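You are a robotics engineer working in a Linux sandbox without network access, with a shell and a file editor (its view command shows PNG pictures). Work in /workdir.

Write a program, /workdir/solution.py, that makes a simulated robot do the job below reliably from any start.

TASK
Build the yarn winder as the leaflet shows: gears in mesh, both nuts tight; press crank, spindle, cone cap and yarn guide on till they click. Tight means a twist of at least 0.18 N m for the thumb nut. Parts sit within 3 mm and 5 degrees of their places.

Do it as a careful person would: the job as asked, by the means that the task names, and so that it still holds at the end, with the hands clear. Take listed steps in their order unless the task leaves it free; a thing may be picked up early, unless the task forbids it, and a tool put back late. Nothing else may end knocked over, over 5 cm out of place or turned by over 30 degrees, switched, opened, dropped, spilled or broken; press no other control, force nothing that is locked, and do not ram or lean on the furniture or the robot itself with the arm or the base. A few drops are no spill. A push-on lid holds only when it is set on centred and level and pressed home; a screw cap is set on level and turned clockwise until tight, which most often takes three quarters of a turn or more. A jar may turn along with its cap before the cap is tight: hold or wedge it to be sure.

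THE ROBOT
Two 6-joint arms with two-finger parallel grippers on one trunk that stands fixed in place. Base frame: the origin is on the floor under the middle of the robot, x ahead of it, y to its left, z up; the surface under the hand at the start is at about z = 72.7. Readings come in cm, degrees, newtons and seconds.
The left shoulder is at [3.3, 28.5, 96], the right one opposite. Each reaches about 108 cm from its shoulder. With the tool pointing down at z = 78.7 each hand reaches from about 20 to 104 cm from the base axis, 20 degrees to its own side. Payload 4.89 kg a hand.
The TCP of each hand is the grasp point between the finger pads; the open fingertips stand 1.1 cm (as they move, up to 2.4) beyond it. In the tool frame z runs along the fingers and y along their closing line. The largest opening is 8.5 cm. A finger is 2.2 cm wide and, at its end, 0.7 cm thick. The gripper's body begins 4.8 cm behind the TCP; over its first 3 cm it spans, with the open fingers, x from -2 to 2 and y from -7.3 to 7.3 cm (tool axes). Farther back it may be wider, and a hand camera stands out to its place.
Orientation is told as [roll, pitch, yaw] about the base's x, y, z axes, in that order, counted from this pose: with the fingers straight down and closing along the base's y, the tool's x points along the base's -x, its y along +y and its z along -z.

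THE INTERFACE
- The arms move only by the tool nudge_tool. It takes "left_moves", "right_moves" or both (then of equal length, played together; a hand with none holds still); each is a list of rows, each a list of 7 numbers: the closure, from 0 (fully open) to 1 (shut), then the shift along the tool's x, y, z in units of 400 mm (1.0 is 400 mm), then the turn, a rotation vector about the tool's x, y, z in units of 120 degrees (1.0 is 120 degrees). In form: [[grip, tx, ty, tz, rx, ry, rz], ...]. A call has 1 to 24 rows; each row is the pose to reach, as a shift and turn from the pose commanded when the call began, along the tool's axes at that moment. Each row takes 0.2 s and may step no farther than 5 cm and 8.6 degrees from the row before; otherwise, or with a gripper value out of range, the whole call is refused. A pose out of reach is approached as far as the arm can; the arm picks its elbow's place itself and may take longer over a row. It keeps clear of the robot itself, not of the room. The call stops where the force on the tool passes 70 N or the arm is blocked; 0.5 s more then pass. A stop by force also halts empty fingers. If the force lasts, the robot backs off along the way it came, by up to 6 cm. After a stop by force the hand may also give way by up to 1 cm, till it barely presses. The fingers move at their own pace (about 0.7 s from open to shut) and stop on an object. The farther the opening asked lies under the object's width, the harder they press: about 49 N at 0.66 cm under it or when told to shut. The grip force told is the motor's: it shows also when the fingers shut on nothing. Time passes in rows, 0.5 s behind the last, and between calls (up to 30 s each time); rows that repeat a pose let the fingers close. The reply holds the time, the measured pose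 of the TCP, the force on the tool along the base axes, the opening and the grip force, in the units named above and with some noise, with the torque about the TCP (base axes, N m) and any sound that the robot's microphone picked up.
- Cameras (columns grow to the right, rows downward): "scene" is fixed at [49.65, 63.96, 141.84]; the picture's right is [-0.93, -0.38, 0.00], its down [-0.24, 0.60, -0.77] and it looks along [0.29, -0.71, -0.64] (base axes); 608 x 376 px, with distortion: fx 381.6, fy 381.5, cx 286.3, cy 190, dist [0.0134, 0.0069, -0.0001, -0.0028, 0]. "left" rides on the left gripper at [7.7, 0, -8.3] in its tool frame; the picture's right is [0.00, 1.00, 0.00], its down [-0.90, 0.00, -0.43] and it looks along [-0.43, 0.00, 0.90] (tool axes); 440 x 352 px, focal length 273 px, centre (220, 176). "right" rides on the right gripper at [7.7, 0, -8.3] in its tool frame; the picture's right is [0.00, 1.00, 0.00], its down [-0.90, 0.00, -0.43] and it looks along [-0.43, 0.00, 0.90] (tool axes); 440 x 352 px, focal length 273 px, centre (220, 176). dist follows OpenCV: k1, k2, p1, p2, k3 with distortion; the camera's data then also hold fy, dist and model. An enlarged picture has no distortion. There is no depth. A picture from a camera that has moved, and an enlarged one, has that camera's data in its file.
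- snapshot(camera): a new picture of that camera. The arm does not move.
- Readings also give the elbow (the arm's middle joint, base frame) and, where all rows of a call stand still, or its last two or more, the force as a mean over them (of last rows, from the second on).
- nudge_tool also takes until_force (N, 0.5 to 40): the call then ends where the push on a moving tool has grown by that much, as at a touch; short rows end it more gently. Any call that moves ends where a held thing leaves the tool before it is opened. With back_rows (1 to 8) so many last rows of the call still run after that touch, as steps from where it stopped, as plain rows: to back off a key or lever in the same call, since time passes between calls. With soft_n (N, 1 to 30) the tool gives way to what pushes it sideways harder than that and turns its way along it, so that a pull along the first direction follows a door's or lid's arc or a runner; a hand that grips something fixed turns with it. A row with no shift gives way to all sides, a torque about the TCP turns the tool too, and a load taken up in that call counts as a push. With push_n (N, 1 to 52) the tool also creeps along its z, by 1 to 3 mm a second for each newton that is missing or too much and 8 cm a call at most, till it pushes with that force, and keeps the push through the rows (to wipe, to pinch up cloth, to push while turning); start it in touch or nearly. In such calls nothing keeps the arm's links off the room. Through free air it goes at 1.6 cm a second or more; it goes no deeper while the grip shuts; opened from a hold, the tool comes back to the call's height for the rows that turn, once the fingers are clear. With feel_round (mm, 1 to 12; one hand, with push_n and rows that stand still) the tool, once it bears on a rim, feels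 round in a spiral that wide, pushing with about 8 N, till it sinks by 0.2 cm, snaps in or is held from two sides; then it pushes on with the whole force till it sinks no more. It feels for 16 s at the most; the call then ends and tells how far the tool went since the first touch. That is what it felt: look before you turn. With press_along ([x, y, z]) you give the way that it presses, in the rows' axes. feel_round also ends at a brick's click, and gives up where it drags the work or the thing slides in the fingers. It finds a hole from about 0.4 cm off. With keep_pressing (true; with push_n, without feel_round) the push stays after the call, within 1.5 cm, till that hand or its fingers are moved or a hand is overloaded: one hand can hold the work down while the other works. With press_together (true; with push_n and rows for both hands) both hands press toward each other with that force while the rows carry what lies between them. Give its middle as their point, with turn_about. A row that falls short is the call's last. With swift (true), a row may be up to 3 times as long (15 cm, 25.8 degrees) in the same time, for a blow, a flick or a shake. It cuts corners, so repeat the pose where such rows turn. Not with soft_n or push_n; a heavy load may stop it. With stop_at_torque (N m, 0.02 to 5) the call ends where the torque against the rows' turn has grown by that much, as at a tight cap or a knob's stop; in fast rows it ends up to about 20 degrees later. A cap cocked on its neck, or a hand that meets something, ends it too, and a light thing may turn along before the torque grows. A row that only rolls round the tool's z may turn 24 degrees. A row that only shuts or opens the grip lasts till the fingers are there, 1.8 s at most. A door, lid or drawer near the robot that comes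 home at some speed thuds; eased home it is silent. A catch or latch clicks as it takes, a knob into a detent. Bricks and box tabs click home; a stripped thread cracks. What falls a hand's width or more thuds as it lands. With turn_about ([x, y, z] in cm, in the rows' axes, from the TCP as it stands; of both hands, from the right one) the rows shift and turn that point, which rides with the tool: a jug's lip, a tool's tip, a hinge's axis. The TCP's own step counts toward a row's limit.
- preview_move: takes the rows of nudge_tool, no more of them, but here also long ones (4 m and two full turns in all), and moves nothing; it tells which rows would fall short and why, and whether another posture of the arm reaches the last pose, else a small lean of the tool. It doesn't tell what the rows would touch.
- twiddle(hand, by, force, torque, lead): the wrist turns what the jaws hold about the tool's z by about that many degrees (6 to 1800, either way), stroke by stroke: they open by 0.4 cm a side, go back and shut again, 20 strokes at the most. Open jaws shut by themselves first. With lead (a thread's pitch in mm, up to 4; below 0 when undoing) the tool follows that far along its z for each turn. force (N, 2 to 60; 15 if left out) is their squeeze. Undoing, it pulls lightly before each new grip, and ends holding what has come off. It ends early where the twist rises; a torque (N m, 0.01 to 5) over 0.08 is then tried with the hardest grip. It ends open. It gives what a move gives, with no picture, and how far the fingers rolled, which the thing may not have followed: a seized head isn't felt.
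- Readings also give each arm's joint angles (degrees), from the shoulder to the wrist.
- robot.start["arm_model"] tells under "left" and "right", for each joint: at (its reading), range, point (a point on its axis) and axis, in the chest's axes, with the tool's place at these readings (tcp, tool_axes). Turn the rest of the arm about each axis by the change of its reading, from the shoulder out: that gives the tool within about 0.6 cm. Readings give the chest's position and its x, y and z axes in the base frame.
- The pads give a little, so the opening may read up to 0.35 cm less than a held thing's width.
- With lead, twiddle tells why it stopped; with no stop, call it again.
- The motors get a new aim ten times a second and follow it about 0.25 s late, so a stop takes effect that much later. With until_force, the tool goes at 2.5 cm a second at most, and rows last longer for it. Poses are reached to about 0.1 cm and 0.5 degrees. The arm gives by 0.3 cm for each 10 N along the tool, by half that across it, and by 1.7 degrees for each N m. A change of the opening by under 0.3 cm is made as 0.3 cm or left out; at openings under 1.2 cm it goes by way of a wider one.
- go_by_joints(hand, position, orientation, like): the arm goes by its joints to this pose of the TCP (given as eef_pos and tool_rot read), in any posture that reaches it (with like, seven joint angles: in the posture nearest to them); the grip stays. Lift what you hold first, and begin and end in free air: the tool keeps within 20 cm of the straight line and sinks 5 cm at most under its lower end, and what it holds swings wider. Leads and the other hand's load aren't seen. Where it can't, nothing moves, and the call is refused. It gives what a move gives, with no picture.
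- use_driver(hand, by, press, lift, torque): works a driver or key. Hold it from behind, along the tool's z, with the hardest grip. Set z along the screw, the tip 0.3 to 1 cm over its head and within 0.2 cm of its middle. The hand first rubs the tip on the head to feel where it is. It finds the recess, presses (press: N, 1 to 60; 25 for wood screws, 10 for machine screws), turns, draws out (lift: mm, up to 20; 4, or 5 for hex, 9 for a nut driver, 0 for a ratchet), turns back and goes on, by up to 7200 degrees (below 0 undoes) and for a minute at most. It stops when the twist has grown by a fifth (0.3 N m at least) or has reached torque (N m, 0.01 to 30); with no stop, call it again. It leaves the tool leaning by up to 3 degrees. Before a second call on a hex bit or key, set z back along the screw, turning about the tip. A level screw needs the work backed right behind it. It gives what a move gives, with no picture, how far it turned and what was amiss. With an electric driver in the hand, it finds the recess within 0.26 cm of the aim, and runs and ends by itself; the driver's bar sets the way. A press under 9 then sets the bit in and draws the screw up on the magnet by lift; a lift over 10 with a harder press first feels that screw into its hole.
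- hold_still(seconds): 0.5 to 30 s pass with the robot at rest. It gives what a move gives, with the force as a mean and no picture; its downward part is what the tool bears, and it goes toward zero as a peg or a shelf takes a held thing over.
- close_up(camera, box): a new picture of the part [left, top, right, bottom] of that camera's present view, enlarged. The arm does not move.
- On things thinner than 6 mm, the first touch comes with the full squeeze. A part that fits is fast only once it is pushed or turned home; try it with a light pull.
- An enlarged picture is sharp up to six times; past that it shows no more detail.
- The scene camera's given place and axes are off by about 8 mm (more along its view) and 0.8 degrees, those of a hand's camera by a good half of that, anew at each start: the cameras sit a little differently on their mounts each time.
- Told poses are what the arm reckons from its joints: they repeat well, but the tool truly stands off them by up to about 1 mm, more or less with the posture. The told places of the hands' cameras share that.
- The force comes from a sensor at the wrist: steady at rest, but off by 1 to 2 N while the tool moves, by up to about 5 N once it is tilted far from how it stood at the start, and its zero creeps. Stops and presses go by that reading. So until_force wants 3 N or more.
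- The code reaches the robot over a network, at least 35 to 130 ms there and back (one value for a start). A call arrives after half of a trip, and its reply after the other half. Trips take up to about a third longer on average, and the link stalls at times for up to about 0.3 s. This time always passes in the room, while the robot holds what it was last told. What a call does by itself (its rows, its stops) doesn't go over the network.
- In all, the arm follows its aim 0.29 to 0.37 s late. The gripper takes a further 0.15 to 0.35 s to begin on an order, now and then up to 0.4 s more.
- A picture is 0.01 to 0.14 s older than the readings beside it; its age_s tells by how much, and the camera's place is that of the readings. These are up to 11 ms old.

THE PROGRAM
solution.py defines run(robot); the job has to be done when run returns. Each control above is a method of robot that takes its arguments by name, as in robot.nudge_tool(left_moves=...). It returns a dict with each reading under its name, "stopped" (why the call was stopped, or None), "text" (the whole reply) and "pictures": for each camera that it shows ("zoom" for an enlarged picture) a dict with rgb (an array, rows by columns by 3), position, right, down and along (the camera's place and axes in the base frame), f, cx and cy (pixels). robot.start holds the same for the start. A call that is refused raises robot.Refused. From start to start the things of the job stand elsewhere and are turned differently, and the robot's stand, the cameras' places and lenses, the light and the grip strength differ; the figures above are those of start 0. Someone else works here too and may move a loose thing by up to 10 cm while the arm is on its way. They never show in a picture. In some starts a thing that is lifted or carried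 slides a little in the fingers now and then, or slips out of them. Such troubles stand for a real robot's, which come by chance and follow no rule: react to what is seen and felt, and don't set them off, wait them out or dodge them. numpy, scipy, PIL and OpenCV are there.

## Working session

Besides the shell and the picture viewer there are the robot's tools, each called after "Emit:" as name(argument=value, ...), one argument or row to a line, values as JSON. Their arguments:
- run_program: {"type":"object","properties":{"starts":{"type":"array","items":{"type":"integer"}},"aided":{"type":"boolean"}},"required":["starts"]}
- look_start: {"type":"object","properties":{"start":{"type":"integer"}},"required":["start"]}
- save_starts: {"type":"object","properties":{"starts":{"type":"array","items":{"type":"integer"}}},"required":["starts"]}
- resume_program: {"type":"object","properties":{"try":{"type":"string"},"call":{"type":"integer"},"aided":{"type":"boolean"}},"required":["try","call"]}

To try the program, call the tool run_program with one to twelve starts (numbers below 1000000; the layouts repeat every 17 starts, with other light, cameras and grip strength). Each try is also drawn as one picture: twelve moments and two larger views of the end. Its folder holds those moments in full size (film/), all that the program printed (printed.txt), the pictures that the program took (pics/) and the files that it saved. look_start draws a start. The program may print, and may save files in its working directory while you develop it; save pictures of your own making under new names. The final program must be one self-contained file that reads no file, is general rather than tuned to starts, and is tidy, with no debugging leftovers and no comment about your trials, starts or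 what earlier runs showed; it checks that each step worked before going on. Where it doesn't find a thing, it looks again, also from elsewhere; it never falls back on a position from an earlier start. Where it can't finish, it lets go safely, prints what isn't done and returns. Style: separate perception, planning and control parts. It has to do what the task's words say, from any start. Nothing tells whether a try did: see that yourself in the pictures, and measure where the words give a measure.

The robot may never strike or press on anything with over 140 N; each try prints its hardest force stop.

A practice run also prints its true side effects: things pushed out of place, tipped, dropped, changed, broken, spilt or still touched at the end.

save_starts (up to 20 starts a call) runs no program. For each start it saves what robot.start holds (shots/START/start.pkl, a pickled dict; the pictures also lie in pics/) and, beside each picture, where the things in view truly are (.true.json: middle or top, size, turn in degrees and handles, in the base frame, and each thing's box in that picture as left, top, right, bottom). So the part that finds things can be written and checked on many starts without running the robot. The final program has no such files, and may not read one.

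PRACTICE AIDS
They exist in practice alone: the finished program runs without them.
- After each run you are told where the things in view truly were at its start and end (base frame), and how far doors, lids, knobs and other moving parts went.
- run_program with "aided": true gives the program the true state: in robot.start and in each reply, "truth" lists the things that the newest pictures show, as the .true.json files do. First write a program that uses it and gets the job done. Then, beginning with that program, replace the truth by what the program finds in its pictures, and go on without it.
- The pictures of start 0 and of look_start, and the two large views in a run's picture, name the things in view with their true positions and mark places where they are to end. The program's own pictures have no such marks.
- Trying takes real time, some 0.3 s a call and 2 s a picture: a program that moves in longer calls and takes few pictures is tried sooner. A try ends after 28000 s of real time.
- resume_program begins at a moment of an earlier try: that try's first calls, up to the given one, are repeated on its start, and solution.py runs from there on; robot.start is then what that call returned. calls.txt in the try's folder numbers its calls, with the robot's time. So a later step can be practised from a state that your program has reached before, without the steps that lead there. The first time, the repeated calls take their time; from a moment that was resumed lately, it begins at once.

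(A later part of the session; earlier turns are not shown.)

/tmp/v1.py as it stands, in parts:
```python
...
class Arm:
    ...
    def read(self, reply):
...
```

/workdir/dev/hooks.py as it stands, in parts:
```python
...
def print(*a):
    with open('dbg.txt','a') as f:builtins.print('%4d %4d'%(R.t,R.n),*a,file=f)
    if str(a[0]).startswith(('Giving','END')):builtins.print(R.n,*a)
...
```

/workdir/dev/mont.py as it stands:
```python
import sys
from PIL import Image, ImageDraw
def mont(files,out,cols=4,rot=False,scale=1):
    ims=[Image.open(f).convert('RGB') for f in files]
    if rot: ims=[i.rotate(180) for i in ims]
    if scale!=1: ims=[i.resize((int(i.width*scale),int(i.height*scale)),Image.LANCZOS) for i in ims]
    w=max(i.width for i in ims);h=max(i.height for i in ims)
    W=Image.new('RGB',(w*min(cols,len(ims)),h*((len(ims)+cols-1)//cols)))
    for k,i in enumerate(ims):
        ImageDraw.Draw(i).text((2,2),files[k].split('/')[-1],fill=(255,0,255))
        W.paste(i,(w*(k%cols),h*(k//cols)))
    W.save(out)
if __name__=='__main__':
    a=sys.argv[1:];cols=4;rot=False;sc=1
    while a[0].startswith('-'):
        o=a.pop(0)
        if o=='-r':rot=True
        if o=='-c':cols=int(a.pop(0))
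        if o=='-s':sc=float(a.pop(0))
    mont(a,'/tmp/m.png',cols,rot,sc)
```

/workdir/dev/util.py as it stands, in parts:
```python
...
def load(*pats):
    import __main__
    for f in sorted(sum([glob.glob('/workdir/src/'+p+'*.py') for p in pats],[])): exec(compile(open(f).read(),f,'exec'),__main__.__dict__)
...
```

```bash
cd /workdir && cat src/15_parts.py; grep -h "yarn guide" runs/025_*/dbg.txt | grep -E "plan|examine|held|seat" | cut -c1-200
```

```text
# ---------------------------------------------------------------------------
# The kit
# ---------------------------------------------------------------------------

TABLE_HEIGHT = 72.7
BOARD_MIDDLE, BOARD_HALF, BOARD_THICKNESS = np.array([0, -1.5]), np.array([40, 18.5]), 0.8
BASE_HALF, DECK = np.array([13.8, 5.5]), 2.4
STUDS, CRANK_THROW = (-11.5, 7.8), 4.5
LARGE_AXLE, IDLER_AXLE, SMALL_AXLE, GUIDE_SOCKET = -5.99, -0.19, 3.61, 11.8

# A stretch of a part that the fingers can close across: where its axis stands, from
# which height to which it runs, and how wide it is at these two ends.
Handle = namedtuple("Handle", "x low high widths")


class Part:
    """A kind of part.

    `period` is the turn about its axis after which it looks the same (0 if it is round);
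    `grip_period` is the same for the stretch that the fingers take.
    `rests` tells, in its own axes, which way is up when it lies other than upright.
    """

    def __init__(self, name, shape, handles=(), period=0.0, rests=(), fixing="slide",
                 grip_period=None):
        self.name, self.shape, self.handles = name, shape, handles
        self.period, self.rests, self.fixing = period, [unit(up) for up in rests], fixing
        self.paint = shape.paints[0]
        low, high = shape.corners.min(axis=0), shape.corners.max(axis=0)
        self.middle = (low + high) / 2
        self.size = 2 * np.linalg.norm(shape.corners - self.middle, axis=1).max()
        self.round = period < 90
        self.grip_period = period if grip_period is None else grip_period
        self.girth = 0.85 * high[1]


def tilted(*angles):
    return [turn(Y, angle) @ Z for angle in angles]


def gear(name, count, height, paint, rests):
    tip, root = count / 8 + 0.23, count / 8 - 0.28
    shape = Shape(0.2).lathe([(root, 0), (root, 1.2)], paint, smooth=(0, 1))
    shape.lathe([(1.1, 1.2), (1.1, height - 0.15), (0.95, height)], paint, smooth=(1,))
    shape.teeth(count, [(root, 0.19), (tip - 0.22, 0.165), (tip, 0.06)], 1.2, paint)
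    shape.ring(0.425, height).ring(0.425, 0)
    by_rim = Handle(0, 0, 1.2, (2 * tip, 2 * tip))
    by_hub = Handle(0, 1.2, height - 0.15, (2.2, 2.2))
    if height < 3:
        return Part(name, shape, [by_rim], 360 / count, tilted(*rests))
    return Part(name, shape, [by_hub], 360 / count, tilted(*rests), grip_period=0)


def base_shape():
    shape = Shape(0.25).box([*-BASE_HALF, 0], [*BASE_HALF, DECK], edges=False)
    rim = [(*BASE_HALF * signs, DECK) for signs in ((-1, -1), (1, -1), (1, 1), (-1, 1))]
    for start, end in zip(rim, rim[1:] + rim[:1]):
        shape.line(start, end)
    for x, top in ((STUDS[0], 6.4), (LARGE_AXLE, 6.6), (IDLER_AXLE, 5.5), (SMALL_AXLE, 6.6),
                   (STUDS[1], 6.4)):
        shape.lathe([(0.4, DECK), (0.4, top - 0.15), (0.3, top)], None, (x, 0), smooth=(0, 1))
    return shape.ring(0.545, DECK, (GUIDE_SOCKET, 0))


def plate_shape():
    shape = Shape(0.25).box([-11.1, -2, 0], [11.1, 2, 0.8], "wood")
    for x, radius in ((STUDS[0], 0.47), (LARGE_AXLE, 1.19), (IDLER_AXLE, 0.49), (SMALL_AXLE, 1.19),
                      (STUDS[1], 0.47)):
        for height in (0, 0.8):
            shape.ring(radius, height, (x - np.mean(STUDS), 0))
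    return shape


def sleeve_shape():
    profile = [(0.85, 0), (0.895, 0.05), (0.895, 1.75), (0.85, 1.8)]
    return Shape(0.1).lathe(profile, "black", smooth=(1, 2)).ring(0.44, 1.8).ring(0.44, 0)


def nut_shape():
    knurl = [(1.39, 0.4), (1.47, 0.48), (1.47, 1.32), (1.39, 1.4)]
    shape = Shape(0.12).lathe([(0.8, 0), (0.8, 0.4)], "brass").lathe(knurl, "brass", smooth=(1, 2))
    return shape.ring(0.43, 1.4).ring(0.43, 0)


def crank_shape():
    hub = [(1.51, 0), (1.6, 0.08), (1.6, 1.72), (1.54, 1.8)]
    knob = [(0.63, 0.93), (0.93, 1.72), (0.93, 3.68), (0.6, 4.23)]
    shape = Shape().lathe(hub, "black", smooth=(1, 2)).ring(1.22, 0)
    shape.box([-5.44, -0.71, 0.06], [-1.4, 0.71, 0.93], "black")
    return shape.lathe(knob, "wood", (-CRANK_THROW, 0), smooth=(1, 2))


def spindle_shape():
    shape = Shape().lathe([(1.6, 0), (1.6, 1.6)], "white").lathe([(2.8, 1.6), (2.8, 2.2)], "white")
    return shape.lathe([(0.5, 2.2), (0.5, 10.0), (0.4, 10.2)], "white", smooth=(1,)).ring(1.22, 0)


def cone_shape():
    return Shape().lathe([(2.2, 0), (1.45, 6.8)], "purple").ring(0.55, 6.8).ring(0.55, 0)


def cap_shape():
    profile = [(1.03, 0), (1.1, 0.17), (1.1, 1.35), (0.98, 1.6)]
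    return Shape(0.1).lathe(profile, "orange", smooth=(1, 2)).ring(0.62, 0)


def guide_post_shape():
    shape = Shape().lathe([(0.4, 0), (0.5, 0.15), (0.5, 1.2)], "wood", smooth=(1,))
    shape.lathe([(0.9, 1.2), (0.9, 7.4), (0.49, 7.95)], "wood", smooth=(1,))
    shape.wire(np.linspace([0, 0, 8.1], [0, 0, 11.2], 20), 0.15)
    return shape.prism((0, 0), 7.95, 11.3, radii=(0.2, 0.2))


def guide_shape():
    angles = np.radians(np.linspace(-45, 228, 30))
    hook = np.column_stack([0 * angles, 0.89 * np.cos(angles), 12.45 + 0.89 * np.sin(angles)])
    link = np.linspace([0, 0.08, 11.45], [0, 0.55, 11.75], 12)
    shape = guide_post_shape().wire(hook, 0.15).wire(link, 0.15)
    return shape.prism((0, 0), 11.3, 13.5, (0.2, 1.2))


BASE = Part("base", base_shape())
BLOCK = Shape().box([-2.5, -2.5, -0.4], [2.5, 2.5, 1.2])
GUIDE_POST = guide_post_shape()
GUIDE_IN_BLOCK = Part("yarn guide", guide_shape().box(*BLOCK.corners[[0, -1]], "wood"))
BOARD = Shape().box([*BOARD_MIDDLE - BOARD_HALF, -3], [*BOARD_MIDDLE + BOARD_HALF, 0], edges=False)
LEAFLET = Shape().box([-28, 0, 5.5], [33, 15, 29.5], edges=False)
LEAFLET_PLACE = pose([0, 18.5, 0], turn(X, -25))
RAILS = Shape().box([-7.5, -2.9, -1.2], [-6.4, 2.6, 0]).box([6.4, -2.9, -1.2], [7.5, 2.6, 0])
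LARGE_GEAR = gear("large gear", 28, 5.35, "red", (124, 180))
IDLER_GEAR = gear("idler gear", 18, 1.7, "yellow", (90, 162, 180))
SMALL_GEAR = gear("small gear", 12, 5.35, "blue", (99, 180))
SLEEVE = Part("spacer sleeve", sleeve_shape(), [Handle(0, 0, 1.8, (1.8, 1.8))], 0, tilted(90))
PLATE = Part("bridge plate", plate_shape(),
             [Handle(x, 0, 0.8, (4, 4)) for x in (0, -3.5, 3.5)], 360)
NUT = Part("thumb nut", nut_shape(), [Handle(0, 0.45, 1.35, (2.95, 2.95))], 0, tilted(90, 180),
           "screw")
CRANK = Part("crank", crank_shape(),
             [Handle(0, 0, 1.8, (3.2, 3.2)), Handle(-CRANK_THROW, 1.6, 3.7, (1.9, 1.9))], 360,
             [(0.146, 0.989, 0), (0.146, -0.989, 0), (-0.4, 0, -0.91)], "click")
SPINDLE = Part("spindle", spindle_shape(), [Handle(0, 2.2, 10, (1, 1))], 0, tilted(106, 53),
               "click")
CONE = Part("yarn cone", cone_shape(), [Handle(0, 0, 6.8, (4.4, 2.9))], 0, tilted(96.3, 180))
CAP = Part("cone cap", cap_shape(), [Handle(0, 0.1, 1.4, (2.2, 2.2))], 0, tilted(90, 180), "click")
GUIDE = Part("yarn guide", guide_shape(), [Handle(0, 1.2, 7.4, (1.8, 1.8))], 360,
             tilted(90, -90), "click", grip_period=0)

# The leaflet's steps: the part, its seat along the base and over the board, and how far
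# it travels on its post or in its socket.
Step = namedtuple("Step", "part x height travel")
STEPS = [
    Step(LARGE_GEAR, LARGE_AXLE, DECK, 4.2),
    Step(IDLER_GEAR, IDLER_AXLE, DECK, 3.1),
    Step(SMALL_GEAR, SMALL_AXLE, DECK, 4.2),
    Step(SLEEVE, STUDS[0], DECK, 4.0),
    Step(SLEEVE, STUDS[1], DECK, 4.0),
    Step(PLATE, np.mean(STUDS), 4.2, 3.55),
    Step(NUT, STUDS[0], 5.0, 1.4),
    Step(NUT, STUDS[1], 5.0, 1.4),
    Step(CRANK, LARGE_AXLE, 6.8, 0.95),
    Step(SPINDLE, SMALL_AXLE, 6.8, 0.95),
    Step(CONE, SMALL_AXLE, 9.0, 8.0),
    Step(CAP, SMALL_AXLE, 15.85, 1.15),
    Step(GUIDE, GUIDE_SOCKET, 1.2, 1.2),
]
# How far over its seat a part may be felt or seen and still count as put on, by its fixing.
SEAT_PLAY = {"slide": 0.45, "click": 0.55, "screw": 1.15}
# Parts that are the same when turned over.
REVERSIBLE = (SLEEVE, PLATE)
THICKNESS = {IDLER_GEAR: 1.7, SLEEVE: 1.8, NUT: 1.4, CRANK: 1.8, CAP: 1.6}
# The height at which fingertips can press on a part from above.
TOPS = {CRANK: 1.8, SPINDLE: 10.2, CAP: 1.6, GUIDE: 13.5}
# The holders that the kit keeps two parts in, and where on the board to look for them.
Holder = namedtuple("Holder", "shape place")
HOLDERS = {PLATE: Holder(RAILS, pose([0, 11.5, 1.2])), GUIDE: Holder(BLOCK, pose([33, 11, 0.4]))}
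MESHES_WITH = {IDLER_GEAR: LARGE_GEAR, SMALL_GEAR: IDLER_GEAR}


1138  697   plan yarn guide right lean 14 w 1.8+1.2 seat
1154  705   examine yarn guide 0.61 at [33.07 10.93  0.45] tilt 0.0 | err [-0.08 -0.05 -0.13] truetilt 0 dyaw 0.1
1170  711   held yarn guide  0.82 [ 0.01 -0.01  0.01] [-0.02 -0.37  0.21]  err [-0.05 -0.02 -0.07] truetilt 0 dyaw -0.1
1189  728   seat yarn guide 0.84 at [11.82  0.01  1.28] tilt 0.8 | err [-0.12 -0.09 -0.02] truetilt 0 dyaw -0.3
1186  711   plan yarn guide right lean 15 w 1.8+1.2 seat
1197  718   examine yarn guide 0.60 at [33.14 11.07  0.38] tilt 0.0 | err [ 0.06 -0.09  0.  ] truetilt 0 dyaw 0.8
1216  724   held yarn guide  0.75 [-0.07 -0.01  0.02] [-0.1  -0.72  1.04]  err [ 0.02 -0.   -0.11] truetilt 1 dyaw 8.7
1232  738   seat yarn guide 0.82 at [11.79  0.01  1.33] tilt 1.6 | err [-0.02 -0.16  0.11] truetilt 0 dyaw 8.1
1201  672   plan yarn guide right lean 14 w 1.8+1.2 seat
1212  679   examine yarn guide 0.57 at [33.06 11.05  0.38] tilt 0.0 | err [-0.06 -0.12 -0.08] truetilt 0 dyaw -0.0
1233  686   held yarn guide  0.73 [0.01 0.03 0.03] [ 0.13 -0.44 -1.34]  err [-0.04 -0.15 -0.09] truetilt 0 dyaw 0.8
1251  702   seat yarn guide 0.77 at [11.83  0.01  1.32] tilt 0.9 | err [-0.06 -0.26  0.1 ] truetilt 0 dyaw 1.6
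 997  585   plan yarn guide right lean 14 w 1.8+1.2 seat
1008  592   examine yarn guide 0.61 at [33.05 11.12  0.4 ] tilt 0.0 | err [-0.06 -0.   -0.11] truetilt 0 dyaw 2.0
1024  598   held yarn guide  0.72 [-0.02 -0.01 -0.01] [ 0.05 -0.3  -0.73]  err [-0.06 -0.03 -0.11] truetilt 1 dyaw 1.0
1039  611   seat yarn guide 0.82 at [11.8   0.    1.23] tilt 1.1 | err [-0.08 -0.06 -0.01] truetilt 0 dyaw 1.0
1197  738   plan yarn guide right lean 15 w 1.8+1.2 seat
1207  745   examine yarn guide 0.59 at [32.96 11.09  0.33] tilt 0.0 | err [-0.05  0.06 -0.15] truetilt 0 dyaw 0.7
1225  751   held yarn guide  0.74 [-0.02  0.02 -0.  ] [-0.04 -0.32  0.69]  err [-0.11 -0.   -0.06] truetilt 1 dyaw -0.5
1242  766   seat yarn guide 0.81 at [11.8  -0.03  1.33] tilt 1.6 | err [-0.12 -0.21  0.11] truetilt 0 dyaw -0.8
1035  577   plan yarn guide right lean 14 w 1.8+1.2 seat
1047  584   examine yarn guide 0.66 at [33.01 11.03  0.41] tilt 0.0 | err [-0.1  -0.11 -0.09] truetilt 0 dyaw 4.4
1065  592   held yarn guide  0.78 [-0.03 -0.01  0.02] [-0.03 -0.53  0.56]  err [-0.08 -0.05 -0.1 ] truetilt 0 dyaw -0.4
1079  604   seat yarn guide 0.83 at [11.82  0.02  1.26] tilt 1.0 | err [-0.1  -0.09  0.02] truetilt 0 dyaw -1.0
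1120  631   plan yarn guide right lean 29 w 1.8+1.2 seat
1129  638   examine yarn guide 0.60 at [33.01 11.06  0.41] tilt 0.0 | err [-0.17 -0.1  -0.01] truetilt 0 dyaw 0.9
1151  644   held yarn guide  0.79 [-0.05  0.01  0.09] [-0.01 -0.63 -0.43]  err [-0.06 -0.07 -0.09] truetilt 0 dyaw 0.9
1171  661   seat yarn guide 0.82 at [11.82 -0.02  1.16] tilt 0.5 | err [-0.22 -0.08 -0.05] truetilt 0 dyaw 0.8
1130  692   plan yarn guide right lean 14 w 1.8+1.2 seat
1146  700   examine yarn guide 0.60 at [33.04 11.01  0.43] tilt 0.0 | err [-0.04 -0.12  0.  ] truetilt 0 dyaw 2.6
1164  706   held yarn guide  0.75 [-0.01 -0.02  0.  ] [-0.02 -0.38  0.14]  err [ 0.04 -0.08 -0.08] truetilt 0 dyaw -0.3
1181  722   seat yarn guide 0.80 at [11.83 -0.03  1.32] tilt 0.9 | err [-0.06 -0.16  0.15] truetilt 0 dyaw 0.1
1107  637   plan yarn guide right lean 29 w 1.8+1.2 seat
1122  645   examine yarn guide 0.56 at [32.95 10.93  0.21] tilt 0.0 | err [-0.09  0.03 -0.12] truetilt 0 dyaw 1.2
1140  652   held yarn guide  0.74 [-0.05  0.    0.07] [-0.01 -0.48  0.32]  err [-0.07  0.09 -0.26] truetilt 0 dyaw 0.3
1164  672   seat yarn guide 0.81 at [11.81 -0.01  1.06] tilt 0.2 | err [-0.25 -0.07 -0.11] truetilt 0 dyaw -0.3
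1244  715   plan yarn guide right lean 14 w 1.8+1.2 seat
1261  723   examine yarn guide 0.67 at [33.16 10.93  0.4 ] tilt 0.0 | err [-0.01 -0.11 -0.06] truetilt 0 dyaw 1.6
1279  729   held yarn guide  0.78 [ 0.02 -0.    0.05] [-0.07 -0.63  0.6 ]  err [-0.06 -0.08 -0.14] truetilt 0 dyaw 8.1
1298  745   seat yarn guide 0.85 at [11.79 -0.01  1.28] tilt 1.0 | err [ 0.02 -0.15  0.08] truetilt 0 dyaw 8.6
1225  706   plan yarn guide right lean 29 w 1.8+1.2 seat
1235  713   examine yarn guide 0.59 at [32.95 11.03  0.35] tilt 0.0 | err [-0.09 -0.05 -0.09] truetilt 0 dyaw 1.2
1249  719   held yarn guide  0.74 [-0.03  0.01  0.06] [-0.   -0.46  0.34]  err [ 0.01 -0.01 -0.14] truetilt 0 dyaw 0.4
1271  739   seat yarn guide 0.73 at [11.77 -0.04  1.07] tilt 0.4 | err [-0.13 -0.05 -0.05] truetilt 0 dyaw -0.7
1232  747   plan yarn guide right lean 14 w 1.8+1.2 seat
1248  755   examine yarn guide 0.60 at [33.13 10.95  0.45] tilt 0.0 | err [-0.05 -0.16 -0.  ] truetilt 0 dyaw -0.2
1266  761   held yarn guide  0.79 [ 0.01 -0.01  0.03] [-0.11 -0.51  1.21]  err [ 0.03 -0.11 -0.06] truetilt 0 dyaw -0.9
1281  774   seat yarn guide 0.83 at [11.81 -0.02  1.31] tilt 1.1 | err [-0.07 -0.18  0.12] truetilt 0 dyaw -1.4
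```

```bash
cd /workdir && python dev/mont.py -c 4 runs/025_start104/o_071[0-9]*guide* runs/025_start104/o_07[23]*guide* runs/025_start137/o_07[234]*guide* && ls runs/025_start104/o_07* runs/025_start137/o_07*
```

```text
runs/025_start104/o_0718_ex0_yarn_guide.jpg
runs/025_start104/o_0718_ex1_yarn_guide.jpg
runs/025_start104/o_0724_held_yarn_guide.jpg
runs/025_start104/o_0738_seat_yarn_guide.jpg
runs/025_start104/o_0743_spin.jpg
runs/025_start137/o_0715_seat_cone_cap.jpg
runs/025_start137/o_0723_ex0_yarn_guide.jpg
runs/025_start137/o_0723_ex1_yarn_guide.jpg
runs/025_start137/o_0729_held_yarn_guide.jpg
runs/025_start137/o_0745_seat_yarn_guide.jpg
runs/025_start137/o_0752_spin.jpg
```

View /tmp/m.png

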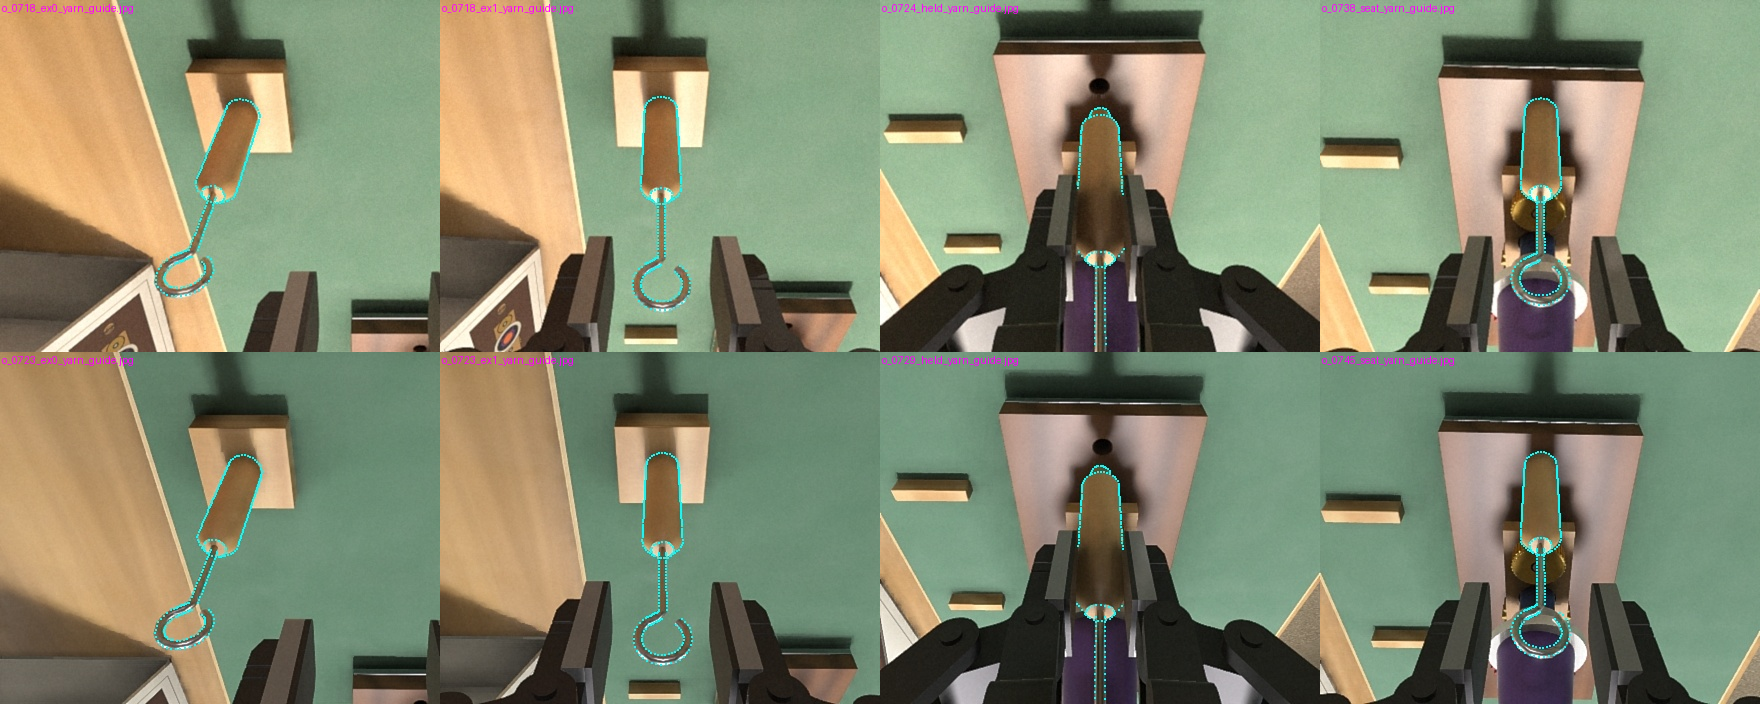

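```bash
cd /workdir && grep "holder yarn" runs/02[0-5]_*/dbg.txt | cut -c1-200; grep -n "def fit_in_holder" -A28 src/30_find.py; grep -n "def fit_spin" -A22 src/30_find.py; grep -n "def fit_near" -A25 src/*.py
```

```text
runs/020_start44/dbg.txt:  29   25   holder yarn guide 0.56 at [32.98 11.03  0.4 ] tilt 0.0 | err [-0.02  0.09 -0.13] truetilt 0 dyaw 0.1
runs/020_start44/dbg.txt:1518  863   holder yarn guide 0.58 at [33.   11.02  0.28] tilt 0.0 | err [ 0.09  0.07 -0.18] truetilt 0 dyaw 0.2
runs/020_start45/dbg.txt:  30   25   holder yarn guide 0.74 at [32.99 11.07  0.3 ] tilt 0.0 | err [ 0.04  0.04 -0.16] truetilt 0 dyaw -0.3
runs/020_start45/dbg.txt:1704  949   holder yarn guide 0.23 at [32.97 11.03  0.35] tilt 0.0 | err [ 23.13 -14.86   6.11] truetilt 90 dyaw 68.8
runs/020_start46/dbg.txt:  30   25   holder yarn guide 0.73 at [33.02 11.01  0.31] tilt 0.0 | err [-0.05 -0.03 -0.19] truetilt 0 dyaw -0.3
runs/020_start46/dbg.txt:1611  950   holder yarn guide 0.23 at [32.95 11.04  0.27] tilt 0.0 | err [ 6.55 -7.29  6.03] truetilt 90 dyaw 6.7
runs/020_start47/dbg.txt:  29   25   holder yarn guide 0.67 at [32.96 11.05  0.46] tilt 0.0 | err [-0.1   0.06 -0.04] truetilt 0 dyaw 0.0
runs/020_start47/dbg.txt:1249  747   holder yarn guide 0.64 at [32.96 11.14  0.38] tilt 0.0 | err [-0.03  0.05 -0.04] truetilt 0 dyaw 0.1
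runs/020_start48/dbg.txt:  30   25   holder yarn guide 0.69 at [32.97 11.13  0.46] tilt 0.0 | err [-0.07 -0.02 -0.13] truetilt 0 dyaw 0.3
runs/020_start48/dbg.txt:1302  769   holder yarn guide 0.24 at [33.03 11.05  0.47] tilt 0.0 | err [ 22.46 -13.74   6.23] truetilt 90 dyaw -125.7
runs/020_start49/dbg.txt:  44   27   holder yarn guide 0.75 at [33.01 11.16  0.22] tilt 0.0 | err [ 0.12 -0.12 -0.23] truetilt 0 dyaw 0.2
runs/020_start49/dbg.txt:1780 1035   holder yarn guide 0.22 at [33.04 11.19  0.43] tilt 0.0 | err [5.87 4.17 5.42] truetilt 102 dyaw -65.7
runs/020_start50/dbg.txt:  30   25   holder yarn guide 0.74 at [32.97 11.1   0.3 ] tilt 0.0 | err [ 0.   -0.06 -0.19] truetilt 0 dyaw -0.6
runs/020_start51/dbg.txt:  32   25   holder yarn guide 0.66 at [33.   10.96  0.44] tilt 0.0 | err [-0.09  0.03 -0.02] truetilt 0 dyaw -0.0
runs/020_start51/dbg.txt:1451  806   holder yarn guide 0.24 at [33.05 11.02  0.42] tilt 0.0 | err [  4.64 -15.08   6.2 ] truetilt 90 dyaw 38.9
runs/020_start52/dbg.txt:  44   27   holder yarn guide 0.69 at [33.   11.05  0.37] tilt 0.0 | err [-0.   -0.08 -0.2 ] truetilt 0 dyaw -0.1
runs/020_start52/dbg.txt:1504  889   holder yarn guide 0.68 at [33.09 11.05  0.35] tilt 0.0 | err [-0.01 -0.09 -0.16] truetilt 0 dyaw -0.1
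runs/020_start53/dbg.txt:  33   25   holder yarn guide 0.69 at [33.01 10.99  0.42] tilt 0.0 | err [ 0.02  0.   -0.15] truetilt 0 dyaw -0.1
runs/020_start53/dbg.txt:1309  732   holder yarn guide 0.69 at [33.08 10.92  0.36] tilt 0.0 | err [-0.04 -0.02 -0.14] truetilt 0 dyaw -0.1
runs/020_start54/dbg.txt:  40   27   holder yarn guide 0.77 at [33.01 11.01  0.42] tilt 0.0 | err [-0.07 -0.   -0.08] truetilt 0 dyaw 0.5
runs/020_start55/dbg.txt:  29   25   holder yarn guide 0.72 at [33.01 10.98  0.45] tilt 0.0 | err [-0.09  0.   -0.05] truetilt 0 dyaw 0.1
runs/020_start55/dbg.txt:1223  739   holder yarn guide 0.24 at [32.96 11.06  0.38] tilt 0.0 | err [26.94 -7.25  6.25] truetilt 90 dyaw -140.0
runs/025_start103/dbg.txt:  45   27   holder yarn guide 0.76 at [32.97 11.09  0.24] tilt 0.0 | err [-0.02 -0.07 -0.29] truetilt 0 dyaw -0.4
runs/025_start104/dbg.txt:  31   25   holder yarn guide 0.69 at [33.03 11.08  0.35] tilt 0.0 | err [ 0.1  -0.01 -0.12] truetilt 0 dyaw 0.2
runs/025_start113/dbg.txt:  33   30   holder yarn guide 0.63 at [33.   11.11  0.42] tilt 0.0 | err [-0.02 -0.08 -0.11] truetilt 0 dyaw -0.4
runs/025_start114/dbg.txt:  29   25   holder yarn guide 0.69 at [32.99 11.04  0.46] tilt 0.0 | err [-0.1   0.01 -0.07] truetilt 0 dyaw -0.2
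runs/025_start115/dbg.txt:  30   25   holder yarn guide 0.69 at [33.02 11.    0.48] tilt 0.0 | err [-0.09  0.09 -0.09] truetilt 0 dyaw 0.2
runs/025_start116/dbg.txt:  29   25   holder yarn guide 0.71 at [33.02 11.01  0.4 ] tilt 0.0 | err [-0.09 -0.05 -0.15] truetilt 0 dyaw 0.3
runs/025_start117/dbg.txt:  46   27   holder yarn guide 0.72 at [33.02 11.12  0.34] tilt 0.0 | err [ 0.03 -0.03 -0.1 ] truetilt 0 dyaw 0.4
runs/025_start120/dbg.txt:  43   27   holder yarn guide 0.73 at [32.98 11.08  0.33] tilt 0.0 | err [ 0.01 -0.11 -0.1 ] truetilt 0 dyaw -0.1
runs/025_start122/dbg.txt:  42   27   holder yarn guide 0.71 at [33.02 11.2   0.7 ] tilt 0.0 | err [ 0.01 -0.03  0.16] truetilt 0 dyaw 0.5
runs/025_start137/dbg.txt:  47   27   holder yarn guide 0.73 at [33.04 11.07  0.28] tilt 0.0 | err [ 0.09 -0.11 -0.23] truetilt 0 dyaw -0.2
runs/025_start139/dbg.txt:  41   27   holder yarn guide 0.72 at [33.1  11.04  0.48] tilt 0.0 | err [-0.06 -0.12 -0.02] truetilt 0 dyaw 0.7
runs/025_start154/dbg.txt:  44   27   holder yarn guide 0.73 at [32.99 11.15  0.31] tilt 0.0 | err [ 0.04 -0.18 -0.15] truetilt 0 dyaw -0.2
238:def fit_in_holder(part, place, view):
239-    """The pose of a part in its holder; the yarn guide may lean in its block."""
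240-    sought = GUIDE_IN_BLOCK if part is GUIDE else part
241-    fit = fit_near(sought.shape, place, view, 1.0, 0)
242-    fit.score = agreement(sought, fit.frame, view)
243-    if part is not GUIDE or agreement(part, fit.frame, view) > POSSIBLE:
244-        return fit
245-    leans = [turned_about(fit.frame, carry(fit.frame, 1.2 * Z), turn([x, y, 0], np.hypot(x, y)))
246-             for x, y in itertools.product(range(-45, 46, 5), repeat=2)]
247-    best = max((fit_edges(GUIDE_POST, frame, [view], 0.3, (0.15, 0.15, 0.15, 4, 4, 4))
248-                for frame in leans), key=merit)
249-    leaning = refine(part, best.frame, [view], 0.15, (0.15, 0.15, 0.15, 4, 4, 10))
250-    return leaning if leaning.score > POSSIBLE else fit
251-
252-
253-def fit_pads(opening, tool, views):
254-    """Where the finger pads seem to be, in the tool's frame."""
255-    pads, fit = pad_shape(opening), Fit(tool)
256-    for view in views:
257-        view.screens = []
258-    for doubt in (1.5, 0.3):
259-        start = slide_into_place(pads, fit.frame, views, doubt)
260-        fit = fit_edges(pads, start, views, 0.1, (1, 1, 1, 0.6, 0.6, 0.6), tool)
261-    return Fit(inverse(tool) @ fit.frame, fit.support)
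262-
263-
264-def searched_area(view, board):
265-    """The pixels that show the table round the board, clear of the hand and the leaflet."""
266-    pixels = np.dstack(np.meshgrid(*map(np.arange, view.size)))
290:def fit_spin(part, seat, view, spins):
291-    """By how much a part is turned on its seat; it is near one of `spins`."""
292-    fits = [fit_edges(part.shape, spun(seat, spin), [view], 0.25, (0.05, 0.05, 0.05, 0.7, 0.7, 8))
293-            for spin in spins]
294-    return spin_between(seat, max(fits, key=lambda fit: fit.support).frame)
295-
296-
297-def fit_on_post(part, seat, travel, view):
298-    """The pose of a part that should have gone down its post to a seat."""
299-    fits = [refine(part, shifted(seat, height * Z), [view], 0.12, (0.02, 0.02, 0.1, 0.4, 0.4, 8))
300-            for height in np.arange(0, travel + 0.3, 0.4)]
301-    best = max(fits, key=lambda fit: fit.support + 0.08 * (fit is fits[0]))
302-    if part is GUIDE:
303-        best.frame = nearest_likeness(best.frame, seat, 0)
304-    return best
305-
306-
src/30_find.py:229:def fit_near(shape, frame, view, doubt, spin, lifts=(0,)):
src/30_find.py-230-    """Fits an upright shape that may be off by `doubt` sideways and by `spin` in its turn."""
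src/30_find.py-231-    starts = [slide_into_place(shape, shifted(spun(frame, angle), lift * Z), [view], doubt,
src/30_find.py-232-                               (doubt, doubt, 0.01))
src/30_find.py-233-              for lift in lifts for angle in range(-spin, spin + 1, 2)]
src/30_find.py-234-    return max((fit_edges(shape, start, [view], 0.4, STANDING) for start in starts),
src/30_find.py-235-               key=lambda fit: fit.support)
src/30_find.py-236-
src/30_find.py-237-
src/30_find.py-238-def fit_in_holder(part, place, view):
src/30_find.py-239-    """The pose of a part in its holder; the yarn guide may lean in its block."""
src/30_find.py-240-    sought = GUIDE_IN_BLOCK if part is GUIDE else part
src/30_find.py-241-    fit = fit_near(sought.shape, place, view, 1.0, 0)
src/30_find.py-242-    fit.score = agreement(sought, fit.frame, view)
src/30_find.py-243-    if part is not GUIDE or agreement(part, fit.frame, view) > POSSIBLE:
src/30_find.py-244-        return fit
src/30_find.py-245-    leans = [turned_about(fit.frame, carry(fit.frame, 1.2 * Z), turn([x, y, 0], np.hypot(x, y)))
src/30_find.py-246-             for x, y in itertools.product(range(-45, 46, 5), repeat=2)]
src/30_find.py-247-    best = max((fit_edges(GUIDE_POST, frame, [view], 0.3, (0.15, 0.15, 0.15, 4, 4, 4))
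src/30_find.py-248-                for frame in leans), key=merit)
src/30_find.py-249-    leaning = refine(part, best.frame, [view], 0.15, (0.15, 0.15, 0.15, 4, 4, 10))
src/30_find.py-250-    return leaning if leaning.score > POSSIBLE else fit
src/30_find.py-251-
src/30_find.py-252-
src/30_find.py-253-def fit_pads(opening, tool, views):
src/30_find.py-254-    """Where the finger pads seem to be, in the tool's frame."""
```

```bash
cd /workdir && python dev/mont.py -c 4 runs/025_start{104,137,103,120}/o_*holder_yarn*
```

```text
(no output)
```

View /tmp/m.png

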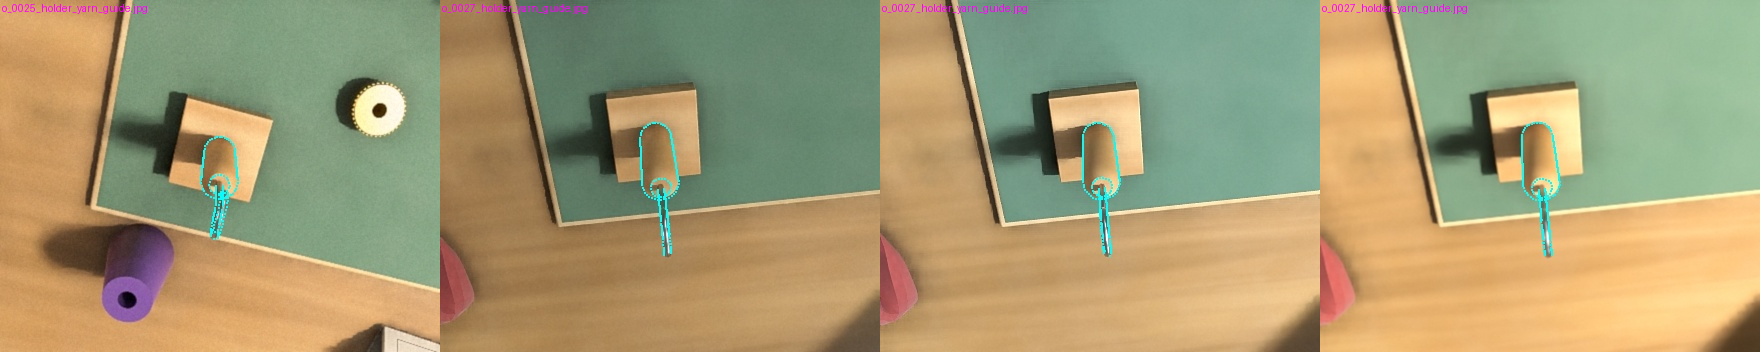

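```bash
cd /workdir && cat > dev/roll.py <<'E'
import pickle,glob,re,sys,numpy as np
from scipy.spatial.transform import Rotation as Ro
D=np.diag([-1.,1,-1])
def ydir(q,s):
    M=Ro.from_euler('xyz',q[s+'_tool_rot'],degrees=True).as_matrix()@D
    return np.degrees(np.arctan2(M[1,1],M[0,1]))
w=lambda a:(a+90)%180-90
for d in sorted(sum([glob.glob('runs/'+g) for g in sys.argv[1:]],[])):
    try:L=open(d+'/dbg.txt').read().splitlines();_,log=pickle.load(open(d+'/log.pkl','rb'))
    except Exception:continue
    ex=gr=None
    for l in L:
        t=l.split()
        if len(t)<3 or not t[1].isdigit():continue
        n=int(t[1])
        if 'plan yarn guide' in l:side=t[5];lean=t[7]
        if 'examine yarn guide' in l:ex=n;gr=None
        if t[2]=='grip':gr=n
        if 'held yarn guide' in l and ex and gr:
            try:
                T=lambda n:[x for x in log[n-1][2]['truth'] if x['name']=='yarn guide'][0]
                a,b=T(ex),T(n)
            except Exception as e:continue
            if a['tilt']<3 and b['tilt']<3:
                print(d,side,lean,'before %.1f after %.1f'%(w(ydir(log[gr-1][2],side)-a['yaw']-90),w(ydir(log[n-2][2],side)-b['yaw']-90)),[log[k-1][2].get(side+'_opening') for k in range(gr,n)],np.round(log[gr-1][2][side+'_wrist_force']),np.round(log[gr][2][side+'_wrist_force']))
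E
python dev/roll.py '0[12]*'
```

```text
runs/017_start14 right 14 before 0.2 after 0.1 [1.8, 1.8, 1.8, 1.8] [0. 0. 0.] [ 0.  1. -1.]
runs/017_start15 right 29 before -59.6 after -59.8 [1.79, 1.79, 1.79, 1.79] [ 0. -0. -0.] [0. 0. 0.]
runs/017_start16 right 14 before -0.4 after -0.4 [1.81, 1.81, 1.81, 1.81] [2. 0. 1.] [2. 0. 0.]
runs/017_start2 right 15 before -0.3 after 0.2 [1.81, 1.81, 1.81, 1.81] [-1. -1. -0.] [-1. -1. -1.]
runs/017_start4 right 14 before 0.4 after 0.9 [1.78, 1.78, 1.78, 1.78] [0. 1. 2.] [1. 0. 1.]
runs/017_start6 right 14 before -0.4 after -0.1 [1.8, 1.8, 1.8, 1.8] [-0.  0.  2.] [-0.  1.  1.]
runs/017_start8 right 14 before 0.3 after 0.2 [1.8, 1.8, 1.8, 1.8] [ 1. -0. -0.] [ 0.  1. -1.]
runs/017_start9 right 14 before -0.1 after 0.5 [1.79, 1.79, 1.79, 1.79] [1. 0. 0.] [0. 0. 0.]
runs/018_start41 right 15 before -1.9 after -1.9 [1.8, 1.8, 1.8, 1.8, 1.8] [-0.  1.  1.] [0. 1. 0.]
runs/019_start36 right 15 before -1.8 after -2.3 [1.81, 1.81, 1.81, 1.81] [ 0. -0.  0.] [-0. -0. -1.]
runs/019_start37 left 15 before 0.0 after -0.6 [1.79, 1.79, 1.79, 1.79, 1.79] [ 0. -0.  0.] [ 0.  0. -0.]
runs/019_start37 left 15 before -5.2 after -4.8 [1.79, 1.79, 1.79, 1.79, 1.79] [0. 0. 0.] [ 0.  0. -1.]
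runs/019_start37 left 15 before 0.3 after 0.6 [1.79, 1.79, 1.79, 1.79, 1.79] [0. 0. 0.] [ 0.  0. -0.]
runs/019_start38 right 14 before -0.2 after 0.1 [1.8, 1.8, 1.8, 1.8] [ 0. -1. -0.] [ 0. -1. -1.]
runs/019_start38 right 14 before 2.3 after 2.4 [1.8, 1.8, 1.8, 1.8, 1.8] [ 1. -0. -0.] [ 0. -1. -1.]
runs/019_start38 right 14 before -1.8 after -1.8 [1.8, 1.8, 1.8, 1.8, 1.8] [ 0. -0. -0.] [ 0.  0. -1.]
runs/019_start38 right 14 before 0.1 after -0.0 [1.8, 1.8, 1.8, 1.8, 1.8] [ 0.  0. -0.] [ 1. -0. -1.]
runs/019_start40 right 15 before 1.0 after 1.1 [1.8, 1.8, 1.8, 1.8, 1.8] [-0. -1. -1.] [-0. -1. -2.]
runs/019_start40 right 15 before -2.1 after -2.2 [1.8, 1.8, 1.8, 1.8, 1.8] [-0.  0. -0.] [-0.  0.  0.]
runs/019_start40 right 15 before 2.1 after 1.8 [1.8, 1.8, 1.8, 1.8, 1.8] [ 0. -0. -0.] [-1. -0.  0.]
runs/019_start40 right 15 before -0.8 after -1.0 [1.8, 1.8, 1.8, 1.8, 1.8] [-0. -0.  0.] [-0.  0. -0.]
runs/020_start44 right 14 before 0.4 after 0.3 [1.8, 1.8, 1.8, 1.8] [ 1.  1. -1.] [ 0.  1. -1.]
runs/020_start45 right 14 before 0.1 after -0.1 [1.79, 1.79, 1.79, 1.79, 1.79] [-1. -1.  1.] [-0. -1. -0.]
runs/020_start45 right 15 before 0.4 after -0.0 [1.79, 1.79, 1.79, 1.79, 1.79] [-0. -1.  1.] [-1. -1. -0.]
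runs/020_start45 right 15 before -1.2 after -0.5 [1.79, 1.79, 1.79, 1.79, 1.79] [-0. -1.  0.] [-0. -1. -0.]
runs/020_start45 right 15 before -0.2 after 0.1 [1.79, 1.79, 1.79, 1.79, 1.79] [-1. -1.  0.] [-0. -1. -0.]
runs/020_start45 right 15 before -0.4 after -0.4 [1.79, 1.79, 1.79, 1.79, 1.79] [-0. -1.  0.] [-0. -1. -0.]
runs/020_start45 right 15 before 0.0 after 0.7 [1.79, 1.79, 1.79, 1.79, 1.79] [-0. -1.  1.] [-1. -1. -0.]
runs/020_start46 right 14 before -1.5 after -2.2 [1.78, 1.78, 1.78, 1.78, 1.78] [-2. -0. -1.] [-1.  0. -1.]
runs/020_start46 right 14 before -0.9 after -1.3 [1.78, 1.78, 1.78, 1.78, 1.78] [-1. -0.  0.] [-1. -0. -1.]
runs/020_start46 right 14 before -0.5 after -0.4 [1.78, 1.78, 1.78, 1.78, 1.78] [-1. -1.  0.] [-2. -1. -0.]
runs/020_start46 right 14 before -2.0 after -1.5 [1.78, 1.78, 1.78, 1.78, 1.78] [-1. -1. -0.] [-1. -1.  0.]
runs/020_start46 right 14 before -1.6 after -1.1 [1.78, 1.78, 1.78, 1.78, 1.78] [-1. -1.  0.] [-1. -0. -1.]
runs/020_start46 right 14 before -1.6 after -1.2 [1.78, 1.78, 1.78, 1.78, 1.78] [-1. -1.  0.] [-1. -1. -0.]
runs/020_start47 right 14 before -0.1 after 0.8 [1.79, 1.79, 1.79, 1.79] [-0.  0. -1.] [-0.  1. -1.]
runs/020_start48 right 29 before -79.7 after -80.3 [1.8, 1.8, 1.8, 1.8, 1.8, 1.8] [ 2.  1. -1.] [ 2.  1. -2.]
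runs/020_start49 right 29 before 80.0 after 79.4 [1.77, 1.77, 1.77, 1.77, 1.77] [-1.  0. -1.] [-1.  1. -1.]
runs/020_start51 right 29 before 60.5 after 60.0 [1.8, 1.8, 1.8, 1.8, 1.8, 1.8] [-1. -2. -1.] [-1. -3. -2.]
runs/020_start52 right 14 before 0.1 after 0.1 [1.79, 1.79, 1.79, 1.79] [-0.  0. -0.] [-0.  0. -1.]
runs/020_start53 right 14 before -0.1 after -0.1 [1.8, 1.8, 1.8, 1.8] [ 0. -0. -1.] [-0.  0. -1.]
runs/020_start55 right 14 before -0.7 after -0.9 [1.81, 1.81, 1.81, 1.81, 1.81] [0. 0. 1.] [0. 0. 0.]
runs/025_start103 right 14 before 0.0 after 0.5 [1.79, 1.79, 1.79, 1.79] [-0. -1.  1.] [ 0. -1. -1.]
runs/025_start104 right 15 before 0.0 after 9.5 [1.8, 1.8, 1.76, 1.76] [0. 0. 1.] [-0. -0.  0.]
runs/025_start113 right 14 before -0.4 after -0.4 [1.79, 1.79, 1.79, 1.79] [-0. -1. -0.] [-0. -0. -0.]
runs/025_start114 right 14 before -0.3 after 0.2 [1.82, 1.82, 1.82, 1.82] [-0.  0.  0.] [ 0.  1. -0.]
runs/025_start115 right 15 before 0.1 after 0.1 [1.8, 1.8, 1.8, 1.8] [-0. -1.  0.] [-0. -1. -0.]
runs/025_start116 right 14 before 0.4 after 0.3 [1.79, 1.79, 1.79, 1.79] [-1. -0.  0.] [-1. -0. -1.]
runs/025_start117 right 29 before -60.0 after -59.9 [1.8, 1.8, 1.8, 1.8] [-1. -1. -0.] [-1. -1. -1.]
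runs/025_start120 right 14 before 0.0 after -0.1 [1.81, 1.81, 1.81, 1.81] [-0.  1.  0.] [-0.  0. -0.]
runs/025_start122 right 29 before -59.4 after -59.4 [1.8, 1.8, 1.8, 1.8] [0. 1. 0.] [-0.  0.  0.]
runs/025_start137 right 14 before 0.2 after 9.1 [1.8, 1.8, 1.76, 1.76] [0. 1. 1.] [-0.  1. -1.]
runs/025_start139 right 29 before -59.5 after -59.5 [1.8, 1.8, 1.8, 1.8] [ 1. -2. -0.] [ 0. -1. -1.]
runs/025_start154 right 14 before -0.5 after 0.0 [1.8, 1.8, 1.8, 1.8] [-1. -1.  0.] [-0. -0. -1.]
```

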